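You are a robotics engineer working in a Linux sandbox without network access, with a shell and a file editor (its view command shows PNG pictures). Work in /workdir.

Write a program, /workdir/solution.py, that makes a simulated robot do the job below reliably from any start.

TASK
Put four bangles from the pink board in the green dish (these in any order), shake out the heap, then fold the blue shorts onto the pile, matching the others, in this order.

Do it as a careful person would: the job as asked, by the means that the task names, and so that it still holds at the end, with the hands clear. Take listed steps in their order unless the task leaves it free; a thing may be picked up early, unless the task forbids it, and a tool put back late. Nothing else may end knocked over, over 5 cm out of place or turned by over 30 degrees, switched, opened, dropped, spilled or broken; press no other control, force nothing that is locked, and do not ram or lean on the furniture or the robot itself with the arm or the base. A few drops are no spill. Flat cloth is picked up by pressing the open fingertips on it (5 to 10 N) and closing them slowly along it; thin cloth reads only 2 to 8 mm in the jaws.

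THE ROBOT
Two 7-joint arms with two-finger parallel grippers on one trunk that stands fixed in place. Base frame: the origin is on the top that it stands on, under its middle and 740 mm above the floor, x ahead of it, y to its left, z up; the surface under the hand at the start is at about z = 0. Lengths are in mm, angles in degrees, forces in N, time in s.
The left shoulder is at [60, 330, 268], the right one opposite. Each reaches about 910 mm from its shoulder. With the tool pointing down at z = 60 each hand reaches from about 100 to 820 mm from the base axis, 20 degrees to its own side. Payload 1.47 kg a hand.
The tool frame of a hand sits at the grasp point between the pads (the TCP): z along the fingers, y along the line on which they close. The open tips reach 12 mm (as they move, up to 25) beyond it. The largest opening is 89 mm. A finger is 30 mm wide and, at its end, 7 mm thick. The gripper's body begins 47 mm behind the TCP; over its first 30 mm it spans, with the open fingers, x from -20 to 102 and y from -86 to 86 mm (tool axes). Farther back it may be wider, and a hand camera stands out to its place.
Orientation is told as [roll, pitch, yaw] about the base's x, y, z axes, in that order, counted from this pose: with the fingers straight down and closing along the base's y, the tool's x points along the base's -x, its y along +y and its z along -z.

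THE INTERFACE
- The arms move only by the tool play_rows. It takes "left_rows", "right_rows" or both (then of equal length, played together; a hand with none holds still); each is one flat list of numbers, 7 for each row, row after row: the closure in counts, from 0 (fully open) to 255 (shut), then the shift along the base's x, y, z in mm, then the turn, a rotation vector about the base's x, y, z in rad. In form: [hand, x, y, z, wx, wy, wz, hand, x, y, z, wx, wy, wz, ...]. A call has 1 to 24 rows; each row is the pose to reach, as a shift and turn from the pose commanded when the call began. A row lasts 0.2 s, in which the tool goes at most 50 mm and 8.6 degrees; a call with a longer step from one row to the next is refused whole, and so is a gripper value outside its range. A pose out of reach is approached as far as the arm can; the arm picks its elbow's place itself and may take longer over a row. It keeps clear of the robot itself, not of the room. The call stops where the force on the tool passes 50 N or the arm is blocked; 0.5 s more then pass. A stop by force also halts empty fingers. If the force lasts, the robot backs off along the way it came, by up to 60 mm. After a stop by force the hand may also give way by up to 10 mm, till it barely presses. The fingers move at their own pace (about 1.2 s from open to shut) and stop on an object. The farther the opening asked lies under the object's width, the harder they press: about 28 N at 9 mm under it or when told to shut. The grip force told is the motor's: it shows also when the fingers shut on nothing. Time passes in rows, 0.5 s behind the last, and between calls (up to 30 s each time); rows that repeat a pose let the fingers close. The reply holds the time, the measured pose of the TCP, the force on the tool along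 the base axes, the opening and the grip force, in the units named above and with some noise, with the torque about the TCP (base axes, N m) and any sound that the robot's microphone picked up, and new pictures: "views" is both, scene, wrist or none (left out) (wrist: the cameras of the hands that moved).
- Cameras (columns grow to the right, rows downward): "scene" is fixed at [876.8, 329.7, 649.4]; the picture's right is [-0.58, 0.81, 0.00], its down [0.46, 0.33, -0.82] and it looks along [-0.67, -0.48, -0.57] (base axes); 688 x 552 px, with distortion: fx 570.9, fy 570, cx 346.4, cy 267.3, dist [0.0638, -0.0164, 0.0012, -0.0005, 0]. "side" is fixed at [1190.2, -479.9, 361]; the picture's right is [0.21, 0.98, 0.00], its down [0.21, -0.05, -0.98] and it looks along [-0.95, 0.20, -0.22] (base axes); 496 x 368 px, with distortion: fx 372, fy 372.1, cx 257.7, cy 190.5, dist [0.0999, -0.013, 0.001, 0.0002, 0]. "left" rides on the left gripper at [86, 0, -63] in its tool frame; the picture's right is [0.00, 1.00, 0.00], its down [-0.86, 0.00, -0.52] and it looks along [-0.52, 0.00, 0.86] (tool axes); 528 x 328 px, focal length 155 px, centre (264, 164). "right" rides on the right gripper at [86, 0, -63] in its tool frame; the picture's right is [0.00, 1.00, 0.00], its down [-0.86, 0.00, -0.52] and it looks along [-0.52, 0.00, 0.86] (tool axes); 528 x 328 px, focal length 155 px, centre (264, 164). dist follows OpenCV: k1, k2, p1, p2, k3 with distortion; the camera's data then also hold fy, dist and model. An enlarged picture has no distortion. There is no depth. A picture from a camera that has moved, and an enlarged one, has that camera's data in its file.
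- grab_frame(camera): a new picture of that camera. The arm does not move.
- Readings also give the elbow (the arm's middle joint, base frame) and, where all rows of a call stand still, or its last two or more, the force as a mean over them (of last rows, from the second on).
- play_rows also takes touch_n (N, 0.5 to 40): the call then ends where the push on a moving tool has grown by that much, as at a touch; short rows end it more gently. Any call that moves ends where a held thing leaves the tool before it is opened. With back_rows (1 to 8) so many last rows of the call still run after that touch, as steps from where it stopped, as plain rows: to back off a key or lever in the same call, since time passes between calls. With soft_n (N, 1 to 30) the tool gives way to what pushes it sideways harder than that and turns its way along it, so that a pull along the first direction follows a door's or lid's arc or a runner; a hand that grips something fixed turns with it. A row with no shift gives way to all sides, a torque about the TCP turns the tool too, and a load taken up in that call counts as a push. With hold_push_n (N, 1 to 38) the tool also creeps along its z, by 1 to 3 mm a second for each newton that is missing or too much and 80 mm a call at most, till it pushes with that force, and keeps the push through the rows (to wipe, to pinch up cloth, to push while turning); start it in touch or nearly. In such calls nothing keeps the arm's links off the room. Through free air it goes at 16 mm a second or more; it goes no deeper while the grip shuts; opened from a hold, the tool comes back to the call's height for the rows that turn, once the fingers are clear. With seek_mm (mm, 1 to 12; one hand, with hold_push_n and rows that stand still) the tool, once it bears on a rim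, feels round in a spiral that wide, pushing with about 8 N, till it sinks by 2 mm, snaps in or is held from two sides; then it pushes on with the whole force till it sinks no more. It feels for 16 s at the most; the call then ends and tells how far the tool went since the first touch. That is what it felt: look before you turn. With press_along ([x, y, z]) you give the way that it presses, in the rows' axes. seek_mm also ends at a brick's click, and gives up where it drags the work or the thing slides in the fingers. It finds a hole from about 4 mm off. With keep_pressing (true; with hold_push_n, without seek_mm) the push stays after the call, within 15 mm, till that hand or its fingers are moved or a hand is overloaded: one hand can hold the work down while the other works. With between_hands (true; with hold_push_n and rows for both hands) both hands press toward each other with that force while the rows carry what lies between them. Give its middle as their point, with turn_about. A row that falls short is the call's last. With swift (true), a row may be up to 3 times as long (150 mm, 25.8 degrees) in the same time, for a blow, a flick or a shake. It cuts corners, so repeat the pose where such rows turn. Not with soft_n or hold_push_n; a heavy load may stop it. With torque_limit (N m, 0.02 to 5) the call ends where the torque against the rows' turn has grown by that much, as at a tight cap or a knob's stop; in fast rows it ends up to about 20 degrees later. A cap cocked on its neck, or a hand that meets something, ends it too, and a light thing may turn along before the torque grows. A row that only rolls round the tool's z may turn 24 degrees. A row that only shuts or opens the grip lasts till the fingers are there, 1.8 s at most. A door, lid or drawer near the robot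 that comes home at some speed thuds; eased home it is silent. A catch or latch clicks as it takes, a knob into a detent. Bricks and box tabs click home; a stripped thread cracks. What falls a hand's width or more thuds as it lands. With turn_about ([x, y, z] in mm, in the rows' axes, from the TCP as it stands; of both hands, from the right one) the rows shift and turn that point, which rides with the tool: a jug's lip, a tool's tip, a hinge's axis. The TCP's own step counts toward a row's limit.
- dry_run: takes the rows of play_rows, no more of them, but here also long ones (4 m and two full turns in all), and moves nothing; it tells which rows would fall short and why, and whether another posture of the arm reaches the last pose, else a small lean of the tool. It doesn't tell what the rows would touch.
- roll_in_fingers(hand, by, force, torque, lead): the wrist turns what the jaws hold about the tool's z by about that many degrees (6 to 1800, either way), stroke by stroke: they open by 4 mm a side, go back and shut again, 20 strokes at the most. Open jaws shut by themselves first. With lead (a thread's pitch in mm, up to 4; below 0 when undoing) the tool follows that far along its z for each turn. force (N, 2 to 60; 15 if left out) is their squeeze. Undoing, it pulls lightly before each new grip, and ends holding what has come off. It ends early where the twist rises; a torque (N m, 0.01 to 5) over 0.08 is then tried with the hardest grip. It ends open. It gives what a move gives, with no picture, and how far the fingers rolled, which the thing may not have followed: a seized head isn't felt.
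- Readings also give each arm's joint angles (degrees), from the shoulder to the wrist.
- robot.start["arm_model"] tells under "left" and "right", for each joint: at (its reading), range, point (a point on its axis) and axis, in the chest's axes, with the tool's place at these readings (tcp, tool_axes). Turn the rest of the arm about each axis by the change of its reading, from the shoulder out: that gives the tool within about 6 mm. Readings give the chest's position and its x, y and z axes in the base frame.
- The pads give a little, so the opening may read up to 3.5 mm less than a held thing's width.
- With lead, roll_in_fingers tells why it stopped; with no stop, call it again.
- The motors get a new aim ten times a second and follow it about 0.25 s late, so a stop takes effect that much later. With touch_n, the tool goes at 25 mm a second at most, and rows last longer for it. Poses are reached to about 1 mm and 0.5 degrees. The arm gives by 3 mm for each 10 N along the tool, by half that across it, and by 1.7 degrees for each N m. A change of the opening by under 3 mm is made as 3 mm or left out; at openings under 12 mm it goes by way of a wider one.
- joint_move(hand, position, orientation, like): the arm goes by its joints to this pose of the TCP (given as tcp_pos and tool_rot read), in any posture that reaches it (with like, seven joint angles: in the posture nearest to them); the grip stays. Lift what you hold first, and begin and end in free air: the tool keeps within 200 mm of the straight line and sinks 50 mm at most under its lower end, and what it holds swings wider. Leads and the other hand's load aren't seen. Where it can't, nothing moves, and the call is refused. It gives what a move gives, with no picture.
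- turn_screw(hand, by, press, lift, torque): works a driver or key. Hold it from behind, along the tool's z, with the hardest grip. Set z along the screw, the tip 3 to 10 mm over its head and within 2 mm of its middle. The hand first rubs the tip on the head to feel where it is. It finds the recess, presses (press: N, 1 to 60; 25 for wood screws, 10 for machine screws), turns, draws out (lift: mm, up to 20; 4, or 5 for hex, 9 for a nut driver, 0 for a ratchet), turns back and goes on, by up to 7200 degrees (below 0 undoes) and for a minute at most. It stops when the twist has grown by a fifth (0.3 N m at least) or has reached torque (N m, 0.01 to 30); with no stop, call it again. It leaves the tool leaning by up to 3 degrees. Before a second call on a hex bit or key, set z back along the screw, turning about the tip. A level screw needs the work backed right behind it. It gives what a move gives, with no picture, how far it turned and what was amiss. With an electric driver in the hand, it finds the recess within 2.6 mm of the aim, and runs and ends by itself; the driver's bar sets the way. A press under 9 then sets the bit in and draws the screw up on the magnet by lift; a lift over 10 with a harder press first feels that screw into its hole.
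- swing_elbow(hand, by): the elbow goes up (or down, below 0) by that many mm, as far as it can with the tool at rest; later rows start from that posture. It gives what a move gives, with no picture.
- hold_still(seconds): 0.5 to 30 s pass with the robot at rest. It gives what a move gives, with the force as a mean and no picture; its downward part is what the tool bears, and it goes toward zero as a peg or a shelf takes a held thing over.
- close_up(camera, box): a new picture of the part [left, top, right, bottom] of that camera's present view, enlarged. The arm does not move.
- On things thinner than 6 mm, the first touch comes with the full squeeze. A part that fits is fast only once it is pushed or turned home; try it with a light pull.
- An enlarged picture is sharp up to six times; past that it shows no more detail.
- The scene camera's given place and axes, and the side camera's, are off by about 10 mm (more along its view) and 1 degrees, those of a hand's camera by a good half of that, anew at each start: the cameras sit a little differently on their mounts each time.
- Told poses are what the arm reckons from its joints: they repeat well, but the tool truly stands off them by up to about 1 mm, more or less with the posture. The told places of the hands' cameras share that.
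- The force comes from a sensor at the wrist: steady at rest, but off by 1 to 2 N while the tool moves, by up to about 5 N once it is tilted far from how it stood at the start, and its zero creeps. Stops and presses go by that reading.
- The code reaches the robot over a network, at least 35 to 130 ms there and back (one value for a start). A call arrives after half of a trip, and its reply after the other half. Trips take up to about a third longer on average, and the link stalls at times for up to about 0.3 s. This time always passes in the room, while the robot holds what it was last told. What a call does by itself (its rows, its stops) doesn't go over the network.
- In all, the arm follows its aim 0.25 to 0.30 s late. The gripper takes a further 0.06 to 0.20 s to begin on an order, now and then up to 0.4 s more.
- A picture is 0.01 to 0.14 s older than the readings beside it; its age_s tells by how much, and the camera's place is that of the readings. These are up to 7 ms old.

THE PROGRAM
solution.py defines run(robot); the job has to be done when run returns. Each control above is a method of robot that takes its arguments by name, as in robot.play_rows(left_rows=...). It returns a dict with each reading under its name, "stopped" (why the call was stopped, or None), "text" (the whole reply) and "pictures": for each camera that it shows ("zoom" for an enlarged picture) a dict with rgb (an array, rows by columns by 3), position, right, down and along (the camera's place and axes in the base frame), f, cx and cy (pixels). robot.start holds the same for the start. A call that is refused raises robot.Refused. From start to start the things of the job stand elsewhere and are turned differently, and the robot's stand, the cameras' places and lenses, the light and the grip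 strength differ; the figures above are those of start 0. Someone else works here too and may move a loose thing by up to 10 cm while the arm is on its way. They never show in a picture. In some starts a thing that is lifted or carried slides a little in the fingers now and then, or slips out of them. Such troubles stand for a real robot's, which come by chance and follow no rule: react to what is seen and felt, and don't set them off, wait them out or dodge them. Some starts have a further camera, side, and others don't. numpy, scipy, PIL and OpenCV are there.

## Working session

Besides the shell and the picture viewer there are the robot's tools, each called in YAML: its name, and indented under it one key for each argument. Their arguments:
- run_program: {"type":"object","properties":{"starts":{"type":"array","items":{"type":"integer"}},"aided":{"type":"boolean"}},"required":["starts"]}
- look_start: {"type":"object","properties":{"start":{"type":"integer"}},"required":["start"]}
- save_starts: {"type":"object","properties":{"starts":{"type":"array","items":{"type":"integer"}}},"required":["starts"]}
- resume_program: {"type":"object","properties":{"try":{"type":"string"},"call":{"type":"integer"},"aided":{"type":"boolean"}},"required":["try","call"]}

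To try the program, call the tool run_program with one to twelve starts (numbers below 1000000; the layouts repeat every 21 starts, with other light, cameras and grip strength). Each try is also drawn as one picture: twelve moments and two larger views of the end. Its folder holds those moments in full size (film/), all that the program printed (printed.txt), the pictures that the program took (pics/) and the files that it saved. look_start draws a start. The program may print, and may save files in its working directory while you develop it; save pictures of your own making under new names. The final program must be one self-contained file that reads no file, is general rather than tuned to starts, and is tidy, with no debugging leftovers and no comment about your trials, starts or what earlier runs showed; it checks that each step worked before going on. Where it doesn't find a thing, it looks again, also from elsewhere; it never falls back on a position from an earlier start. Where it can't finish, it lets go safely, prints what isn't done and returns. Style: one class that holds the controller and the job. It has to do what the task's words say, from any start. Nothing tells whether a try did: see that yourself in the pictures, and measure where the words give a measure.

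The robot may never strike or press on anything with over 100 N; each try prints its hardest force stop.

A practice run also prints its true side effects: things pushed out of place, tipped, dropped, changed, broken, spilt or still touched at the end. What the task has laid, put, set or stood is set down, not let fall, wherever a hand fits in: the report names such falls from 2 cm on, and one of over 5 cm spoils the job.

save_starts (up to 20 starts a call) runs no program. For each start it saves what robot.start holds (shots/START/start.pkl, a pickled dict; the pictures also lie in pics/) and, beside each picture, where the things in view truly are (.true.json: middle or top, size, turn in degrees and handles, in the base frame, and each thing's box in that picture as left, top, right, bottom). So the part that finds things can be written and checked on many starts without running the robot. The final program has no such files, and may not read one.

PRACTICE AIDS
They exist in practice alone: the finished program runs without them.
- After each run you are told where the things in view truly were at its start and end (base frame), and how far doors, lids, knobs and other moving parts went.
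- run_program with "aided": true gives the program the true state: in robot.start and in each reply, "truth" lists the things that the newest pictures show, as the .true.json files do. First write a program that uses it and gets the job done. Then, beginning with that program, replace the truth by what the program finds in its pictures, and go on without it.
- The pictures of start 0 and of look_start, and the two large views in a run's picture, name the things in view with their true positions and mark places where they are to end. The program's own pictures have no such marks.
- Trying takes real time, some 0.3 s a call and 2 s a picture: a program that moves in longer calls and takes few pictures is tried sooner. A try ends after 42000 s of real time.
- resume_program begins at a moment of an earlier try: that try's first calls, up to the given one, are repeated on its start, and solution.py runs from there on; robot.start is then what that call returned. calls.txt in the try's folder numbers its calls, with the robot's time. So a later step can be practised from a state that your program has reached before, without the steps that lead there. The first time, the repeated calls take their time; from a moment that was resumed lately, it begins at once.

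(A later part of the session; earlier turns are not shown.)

View /workdir/tmp/a.png

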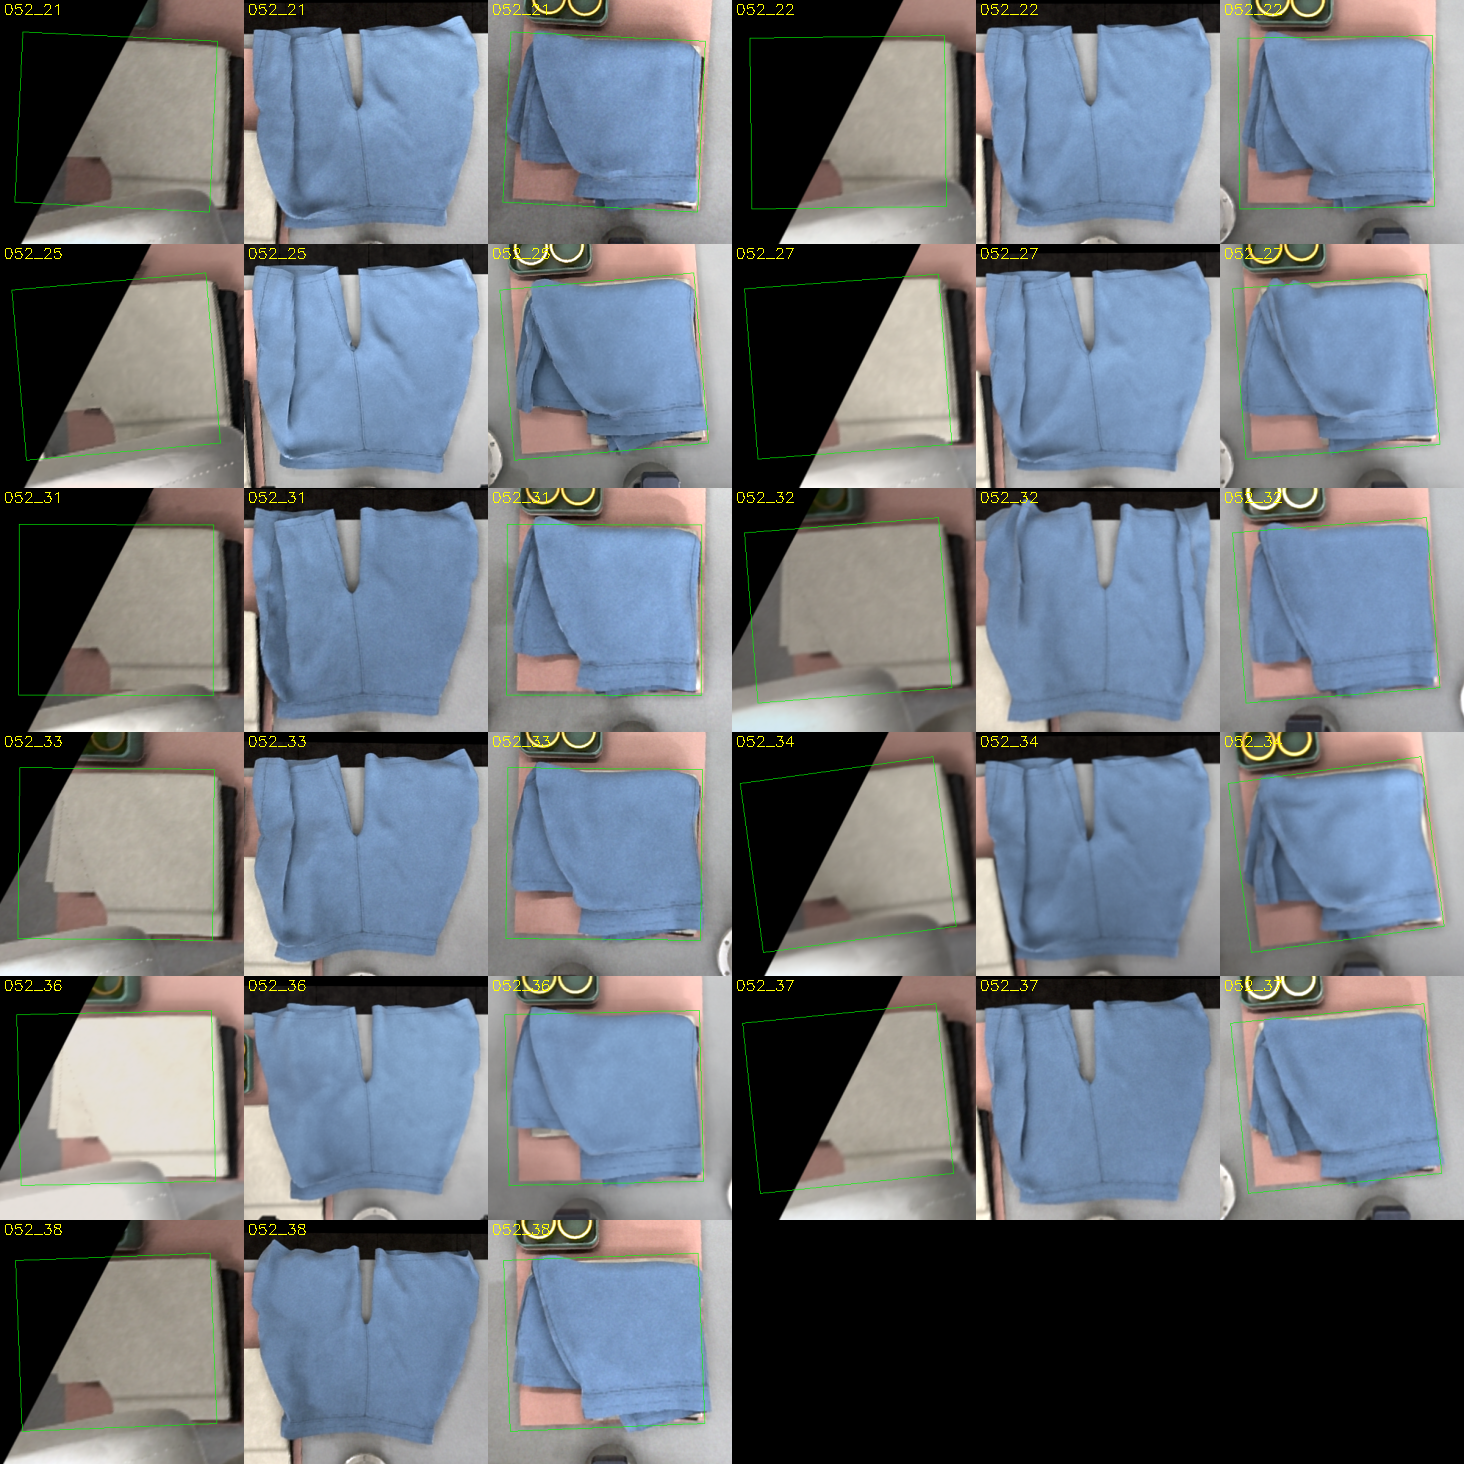

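```bash
cd /workdir; ls; wc -l src/job.py; ls runs | tail -15
```

```text
pics
runs
shots
solution.py
src
start0
tmp
tools
1148 src/job.py
051_start5
051_start7
051_start8
052_start21
052_start22
052_start25
052_start27
052_start31
052_start32
052_start33
052_start34
052_start35
052_start36
052_start37
052_start38
```

```bash
cd /workdir; sed -n 1,420p src/job.py
```

```text
"""Put the bangles in the dish, shake out the shorts and fold them onto the pile.

Lengths are in mm and angles in degrees, in the robot's base frame.
"""
from functools import partial
from itertools import combinations

import cv2
import numpy as np
from scipy.ndimage import minimum_filter1d
from scipy.optimize import least_squares
from scipy.spatial.transform import Rotation

HANDS = ("left", "right")
SHOULDER = {"left": np.array([60.0, 330.0]), "right": np.array([60.0, -330.0])}
DOWN = np.diag([-1.0, 1.0, -1.0])
UP = np.array([0.0, 0.0, 1.0])
OPEN = 89.0
TABLE_FRONT = 600.0
HANGER = np.array([420.0, -420.0, 630.0])

BANGLES = 4
RING_RADIUS = 26.5
RING_HEIGHT = 14.0
DISH_SIDE = 145.0
DISH_RIM = 30.0
PILE_TOP = 43.0
PILE_LENGTH = 280.0
PILE_WIDTH = 319.0
WAIST = 375.0
WAISTBAND = 37.0
RISE = 285.0
BITE = 40.0
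ATTEMPTS = 4


def unit(angle):
    return np.array([np.cos(np.radians(angle)), np.sin(np.radians(angle)), 0.0])


def heading(vector):
    return float(np.degrees(np.arctan2(vector[1], vector[0])))


def wrap(angle, middle=0.0, period=360.0):
    return (angle - middle + period / 2) % period + middle - period / 2


def at(point, z):
    return np.array([point[0], point[1], z], float)


def apart(a, b):
    return float(np.hypot(a[0] - b[0], a[1] - b[1]))


def tool(spin, lean=0.0, toward=0.0):
    """A hand pointing down, turned by spin, its fingers then leant toward a heading."""
    tilt = Rotation.from_rotvec(unit(toward - 90) * np.radians(lean))
    return (tilt * Rotation.from_euler("z", spin, degrees=True)).as_matrix() @ DOWN


class Job:
    def __init__(self, robot):
        self.robot = robot
        self.now = robot.start
        self.troubles = (RuntimeError, robot.Refused)
        self.opening = {hand: OPEN for hand in HANDS}
        self.mount = {hand: np.zeros(6) for hand in HANDS}
        self.white = {}
        self.dish = None
        self.stored = []
        self.pile = None
        self.let_go = None

    # Readings

    def position(self, hand):
        return np.array(self.now[hand + "_tcp_pos"], float)

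    def rotation(self, hand):
        turn = Rotation.from_euler("xyz", self.now[hand + "_tool_rot"], degrees=True)
        return turn.as_matrix() @ DOWN

    def spin(self, hand):
        """A hand's turn about the vertical, within the range of its wrist."""
        bearing = heading(self.position(hand)[:2] - SHOULDER[hand])
        return wrap(heading(self.rotation(hand)[:, 1]) - 90, bearing + 180)

    def force(self, hand):
        return np.array(self.now[hand + "_force"], float)

    def gap(self, hand):
        return self.now[hand + "_finger_gap"]

    def holds(self, hand):
        return self.opening[hand] == 0 and self.gap(hand) > 0.8

    def require_hold(self, *hands):
        for hand in hands:
            if not self.holds(hand):
                raise RuntimeError(f"the {hand} hand holds nothing")

    # Motion

    @staticmethod
    def counts(opening):
        return float(np.clip(255 * (1 - opening / OPEN), 0, 255))

    @staticmethod
    def between(start, goal, step, turn):
        """Poses from start to goal, for the same hands, no more than step and turn apart."""
        spans = {hand: (goal[hand][0] - p, Rotation.from_matrix(goal[hand][1] @ r.T).as_rotvec())
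                 for hand, (p, r) in start.items()}
        count = max(max(np.linalg.norm(shift) / step, np.degrees(np.linalg.norm(w)) / turn)
                    for shift, w in spans.values())
        count = max(1, int(np.ceil(count)))
        return [{hand: (start[hand][0] + shift * k / count,
                        Rotation.from_rotvec(w * k / count).as_matrix() @ start[hand][1])
                 for hand, (shift, w) in spans.items()} for k in range(1, count + 1)]

    def poses(self, hands):
        return {hand: (self.position(hand), self.rotation(hand)) for hand in hands}

    def play(self, poses, **options):
        rows = {}
        for hand, (p0, r0) in self.poses(poses[0]).items():
            rows[hand + "_rows"] = [
                float(value) for pose in poses
                for value in (self.counts(self.opening[hand]), *(pose[hand][0] - p0),
                              *Rotation.from_matrix(pose[hand][1] @ r0.T).as_rotvec())]
        self.now = self.robot.play_rows(views="none", **rows, **options)
        return self.now["stopped"]

    def follow(self, waypoints, step=48.0, rest=0, **options):
        """Go through waypoints, each a dict of hand: (position, rotation or None).

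        With touch_n, tell whether something was touched; any other stop is an error.
        """
        last = self.poses(waypoints[0])
        path = []
        for waypoint in waypoints:
            goal = {hand: (np.array(p, float), last[hand][1] if r is None else r)
                    for hand, (p, r) in waypoint.items()}
            path += self.between(last, goal, step, 8.3)
            last = goal
        path += [last] * rest
        while path:
            bridge = self.between(self.poses(last), path[0], 49.5, 8.5)[:-1][:12]
            count = 24 - len(bridge)
            if len(bridge) == 12:
                raise RuntimeError("a pose is out of reach")
            stopped = self.play(bridge + path[:count], **options)
            if stopped and "touch_n" in options and "changed by" in stopped:
                return True
            if stopped:
                raise RuntimeError(stopped)
            path = path[count:]
        return False

    def move(self, hand, position, rotation=None, **options):
        return self.follow([{hand: (position, rotation)}], **options)

    def shift(self, hand, by, **options):
        return self.move(hand, self.position(hand) + by, **options)

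    def travel(self, hand, position, spin, lean=0.0, toward=0.0, rest=1):
        """Go through free air to a pose, ending with the elbow up and the wrist unflipped."""
        rotation = tool(spin, lean, toward)
        joints = self.now[hand + "_joint angles"]
        if abs(joints[2]) > 20 or abs(joints[4]) > 80 or joints[5] < 10 or joints[1] < -30:
            self.by_joints(hand, position, spin, rotation)
        self.follow(self.turning_way(hand, position, spin, lean, toward), rest=rest)
        if abs(self.now[hand + "_joint angles"][2]) > 40:
            self.by_joints(hand, position, spin, rotation)

    def by_joints(self, hand, position, spin, rotation):
        bearing = heading(np.array(position[:2]) - SHOULDER[hand])
        sign = 1 if hand == "right" else -1
        like = [sign * bearing, 0, 0, 110, 0, 70, sign * wrap(bearing + 180 - spin)]
        angles = Rotation.from_matrix(rotation @ DOWN).as_euler("xyz", degrees=True)
        try:
            self.now = self.robot.joint_move(hand=hand, position=[float(v) for v in position],
                                             orientation=angles.tolist(), like=like)
        except self.robot.Refused as refusal:
            print("going straight, as the joint move was refused:", refusal)

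    def turning_way(self, hand, position, spin, lean=0.0, toward=0.0):
        """Waypoints to a pose which turn the hand the way round that its wrist allows."""
        way = [{hand: (position, tool(spin, lean, toward))}]
        if abs(spin - self.spin(hand)) > 150:
            halfway = tool((spin + self.spin(hand)) / 2, lean, toward)
            way.insert(0, {hand: ((self.position(hand) + position) / 2, halfway)})
        return way

    def jaws(self, hands, opening, **options):
        self.opening.update({hand: opening for hand in hands})
        self.play([self.poses(hands)], **options)

    def shut(self, hands, **options):
        """Close the jaws on cloth, and afresh where they stall before the grip is firm."""
        slack = list(hands)
        for attempt in range(7):
            if attempt:
                self.jaws(slack, max(self.gap(hand) for hand in slack) + 7)
            for opening in (4.0, 0.0):
                self.jaws(slack, opening, **options)
            slack = [hand for hand in slack if self.now[hand + "_grasp_force"] < 14]
            if not slack:
                return

    def feel_down(self, hand, point, rotation=None):
        """Lower a hand until it feels the cloth; a touch right at the outset may be a jolt."""
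        for _ in range(2):
            height = self.position(hand)[2]
            if not self.move(hand, at(point, 4), rotation, step=10, touch_n=4):
                raise RuntimeError(f"the {hand} hand felt no cloth")
            if self.position(hand)[2] < height - 14:
                return

    def touch(self, hand, point, rotation=None):
        self.move(hand, at(point, 58 + self.ground(point)), rotation, step=40, rest=1)
        self.feel_down(hand, point)

    def pinch(self, targets, opening, height=0.0, least=2.2, inward=0.0):
        """Press the open fingertips on cloth and gather it; targets is hand: (point, rotation).

        A hand that catches less than least tries again, shifted by inward.
        """
        for _ in range(3):
            self.opening.update({hand: opening for hand in targets})
            self.follow([{hand: (at(p, height + self.ground(p) + z), r) for hand, (p, r) in targets.items()}
                         for z in (100, 58)], step=40, rest=1)
            for hand, (point, rotation) in targets.items():
                if apart(self.position(hand), point) > 12:
                    raise RuntimeError(f"the {hand} hand does not reach the cloth")
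                self.feel_down(hand, point, rotation)
            self.shut(list(targets), hold_push_n=7, press_along=[0, 0, -1])
            targets = {hand: (p + inward, r) for hand, (p, r) in targets.items() if self.gap(hand) < least}
            if not targets:
                return
            self.jaws(list(targets), 20.0)
        raise RuntimeError("the fingers catch too little cloth")

    def slide(self, point, spin, goal, turned=0.0):
        """Press the right hand's open fingers on the shorts and slide them over the table."""
        self.opening["right"] = 80.0
        self.travel("right", at(point, 120), spin, rest=0)
        self.touch("right", point)
        self.move("right", at(goal, self.position("right")[2]), tool(spin + turned), step=15,
                  hold_push_n=6, press_along=[0, 0, -1])
        self.jaws(["right"], OPEN)
        self.shift("right", 100 * UP)

    # Pictures

    def view(self, hand, around=None, size=None):
        """A picture of a hand's camera, enlarged to size mm around a point if one is given."""
        whole = self.balanced(self.robot.grab_frame(camera=hand)["pictures"][hand], hand)
        if around is None:
            return whole
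        half = whole["focal"] * size / 2 / np.linalg.norm(around - whole["origin"])
        limit = np.array(whole["rgb"].shape[1::-1])
        middle = np.clip(self.pixels(whole, around), 20, limit - 20)
        box = [*np.maximum(middle - half, 0), *np.minimum(middle + half, limit)]
        reply = self.robot.close_up(camera=hand, box=[int(v) for v in box])
        return self.balanced(reply["pictures"]["zoom"], hand)

    def balanced(self, picture, hand):
        """A picture with its camera's data, scaled so that the table is a grey of 1."""
        rgb = picture["rgb"].astype(np.float32)
        smooth = cv2.blur(rgb, (5, 5))[::4, ::4].reshape(-1, 3) + 1
        light = smooth.mean(axis=1)
        bright = light > 0.45 * np.percentile(light, 95)
        light, tints = light[bright], (smooth / light[:, None])[bright]
        white = self.white.setdefault(hand, np.median(tints, axis=0))
        grey = np.abs(tints - white).sum(axis=1) < 0.08
        if grey.mean() > 0.15:
            white, light = np.median(tints[grey], axis=0), light[grey]
        return {"rgb": rgb / (white * np.median(light)).astype(np.float32), "hand": hand,
                "origin": np.array(picture["position"], float),
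                "axes": np.array([picture[k] for k in ("right", "down", "along")], float).T,
                "focal": picture["f"], "centre": np.array([picture["cx"], picture["cy"]])}

    def camera(self, view):
        """The camera's place and axes, with what is known about its mount put right."""
        mount = self.mount[view["hand"]]
        turn = Rotation.from_rotvec(np.radians(mount[3:])).as_matrix()
        return view["origin"] + view["axes"] @ mount[:3], view["axes"] @ turn

    def pixels(self, view, points):
        origin, axes = self.camera(view)
        local = (np.asarray(points) - origin) @ axes
        return view["centre"] + view["focal"] * local[..., :2] / np.maximum(local[..., 2:], 1e-3)

    def rays(self, view, pixels):
        origin, axes = self.camera(view)
        local = (np.asarray(pixels, float) - view["centre"]) / view["focal"]
        rays = np.concatenate([local, np.ones_like(local[..., :1])], axis=-1) @ axes.T
        return origin, rays / np.linalg.norm(rays, axis=-1, keepdims=True)

    def sample(self, view, points):
        pixels = self.pixels(view, points).astype(np.float32)
        return cv2.remap(view["rgb"], pixels, None, cv2.INTER_LINEAR)

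    def plan(self, view, middle, reach, z):
        """The level plane at height z, a pixel to the mm, x along the rows; and its first point."""
        first = np.array(middle[:2], float) - reach
        x, y = np.meshgrid(*(np.arange(2 * reach) + c for c in first))
        return self.sample(view, np.stack([x, y, np.full_like(x, z)], axis=-1)), first

    @staticmethod
    def colours(image, blur=1.0):
        """Brightness, and the shares by which green exceeds blue and red."""
        red, green, blue = cv2.split(cv2.GaussianBlur(image, (0, 0), blur))
        total = red + green + blue + 0.15
        return total / 3, (green - blue) / total, (green - red) / total

    @classmethod
    def denim(cls, image):
        light, over_blue, over_red = cls.colours(image)
        return (light > 0.13) & (over_red - over_blue > 0.065) & (over_blue < -0.02)

    @staticmethod
    def border(mask, least):
        """The outline of a mask's largest patch in steps of a pixel; None if under least pixels."""
        found = cv2.findContours(mask.astype(np.uint8), cv2.RETR_EXTERNAL, cv2.CHAIN_APPROX_NONE)[0]
        largest = max(found, key=cv2.contourArea, default=None)
        if largest is None or cv2.contourArea(largest) < least:
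            return None
        points = largest[:, 0].astype(float)
        points = sum(np.roll(points, k, axis=0) for k in (-1, 0, 1)) / 3
        length = np.cumsum(np.linalg.norm(points - np.roll(points, 1, axis=0), axis=1))
        marks = np.arange(length[-1])
        return np.stack([np.interp(marks, length, p, period=length[-1]) for p in points.T], axis=1)

    @staticmethod
    def corners(outline, span, widest):
        """The indices and angles of an outline's convex corners."""
        back, ahead = ((np.roll(outline, k, axis=0) - outline)[:, :2] @ [1, 1j] for k in (span, -span))
        angles = np.angle(ahead * back.conj(), deg=True) % 360
        sharpest = angles == minimum_filter1d(angles, 2 * span + 1, mode="wrap")
        indices = np.flatnonzero(sharpest & (angles < widest))
        return indices, angles[indices]

    def overlook(self, point, height, spin=180.0, size=None):
        """Look down on a point with the right hand's camera, clear of its fingers."""
        outward = at(point, 0) - 68 * unit(spin - 180) - at(SHOULDER["right"], 0)
        place = at(SHOULDER["right"], height) + outward * max(1, 260 / np.linalg.norm(outward))
        self.opening["right"] = OPEN
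        self.travel("right", place, spin, 14, spin - 180)
        return self.view("right", None if size is None else at(point, 0), size)

    # The things on the board

    def find_rings(self, view, middle, reach):
        """The middles of the golden rings; what belongs to one ring does not count toward another."""
        image, first = self.plan(view, middle, reach, RING_HEIGHT)
        light, over_blue, over_red = self.colours(image)
        gold = np.clip((over_blue - 0.045) / 0.04, 0, 1) * (light > 0.2) * (over_red < 0.01)
        gold = gold.astype(np.float32)
        off = np.abs(np.hypot(*np.mgrid[-40:41, -40:41]) - RING_RADIUS)
        line, band = (kernel / kernel.sum() for kernel in (1.0 * (off < 0.6), np.exp(-off ** 2 / 50)))
        hollow = cv2.blur(gold, (11, 11)) < 0.5
        rings = []
        while True:
            wide = cv2.dilate(gold, cv2.getStructuringElement(cv2.MORPH_ELLIPSE, (9, 9)))
            match, closed = (cv2.filter2D(source, -1, kernel, borderType=cv2.BORDER_CONSTANT)
                             for source, kernel in ((gold, band), (wide, line)))
            match *= hollow & (closed > 0.7)
            if match.max() < 0.15:
                return [ring for ring in rings if ring[0] < TABLE_FRONT]
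            place = cv2.minMaxLoc(match)[3]
            rings.append(at(first + place, RING_HEIGHT))
            cv2.circle(gold, place, int(RING_RADIUS), 0, 11)
            hollow[max(place[1] - 14, 0):place[1] + 15, max(place[0] - 14, 0):place[0] + 15] = False

    def find_dish(self, view, middle, reach):
        """The middle of the dish's rim and the heading of a side."""
        image, first = self.plan(view, middle, reach, DISH_RIM)
        light, over_blue, over_red = self.colours(image)
        green = ((over_red > 0.035) & (over_blue > -0.005) & (light > 0.16)).astype(np.uint8)
        green = cv2.morphologyEx(green, cv2.MORPH_OPEN, np.ones((3, 3), np.uint8))
        count, labels = cv2.connectedComponents(cv2.dilate(green, np.ones((25, 25), np.uint8)))
        for label in range(1, count):
            points = np.argwhere((labels == label) & (green > 0))[:, ::-1].astype(np.float32)
            centre, sides, angle = cv2.minAreaRect(points)
            if all(DISH_SIDE - 12 < side < DISH_SIDE + 25 for side in sides):
                return at(first + centre, DISH_RIM), wrap(angle, 0, 90)
        return None

    def find_pile(self, view, middle, reach):
        """The corner where the top garment's two folds meet, and the heading of its long edge."""
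        image, first = self.plan(view, middle, reach, PILE_TOP - 5)
        light, over_blue, over_red = self.colours(image, 2.0)
        cream = (light > 0.6) & (over_blue > 0.014) & (over_red > -0.04) & (over_red < 0.01)
        cream = cv2.morphologyEx(cream.astype(np.uint8), cv2.MORPH_OPEN, np.ones((15, 15), np.uint8))
        outline = self.border(cream, 45000)
        if outline is None:
            return None
        outline = outline + first
        angle = wrap(cv2.minAreaRect(outline.astype(np.float32))[2], 0, 90)
        for _ in range(3):
            along, across = outline @ unit(angle)[:2], outline @ unit(angle + 90)[:2]
            front, side = np.percentile(along, 95), np.percentile(across, 5)
            on_front = (along > front - 14) & (across > side + 25) & (across < side + 210)
            on_side = (across < side + 14) & (along < front - 25) & (along > front - 240)
            if min(on_front.sum(), on_side.sum()) < 90:
                return None
            slopes = (np.polyfit(along[on_side], across[on_side], 1)[0],
                      -np.polyfit(across[on_front], along[on_front], 1)[0])
            point = (np.median(along[on_front]) * unit(angle)
                     + np.median(across[on_side]) * unit(angle + 90))
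            angle += np.degrees(np.mean(slopes))
        return at(point, PILE_TOP - 5), angle

    def calibrate(self, views):
        """Fit the right camera's mount so that several views agree on the things of the board."""
        marks, sightings = [], []
        for view in views:
```

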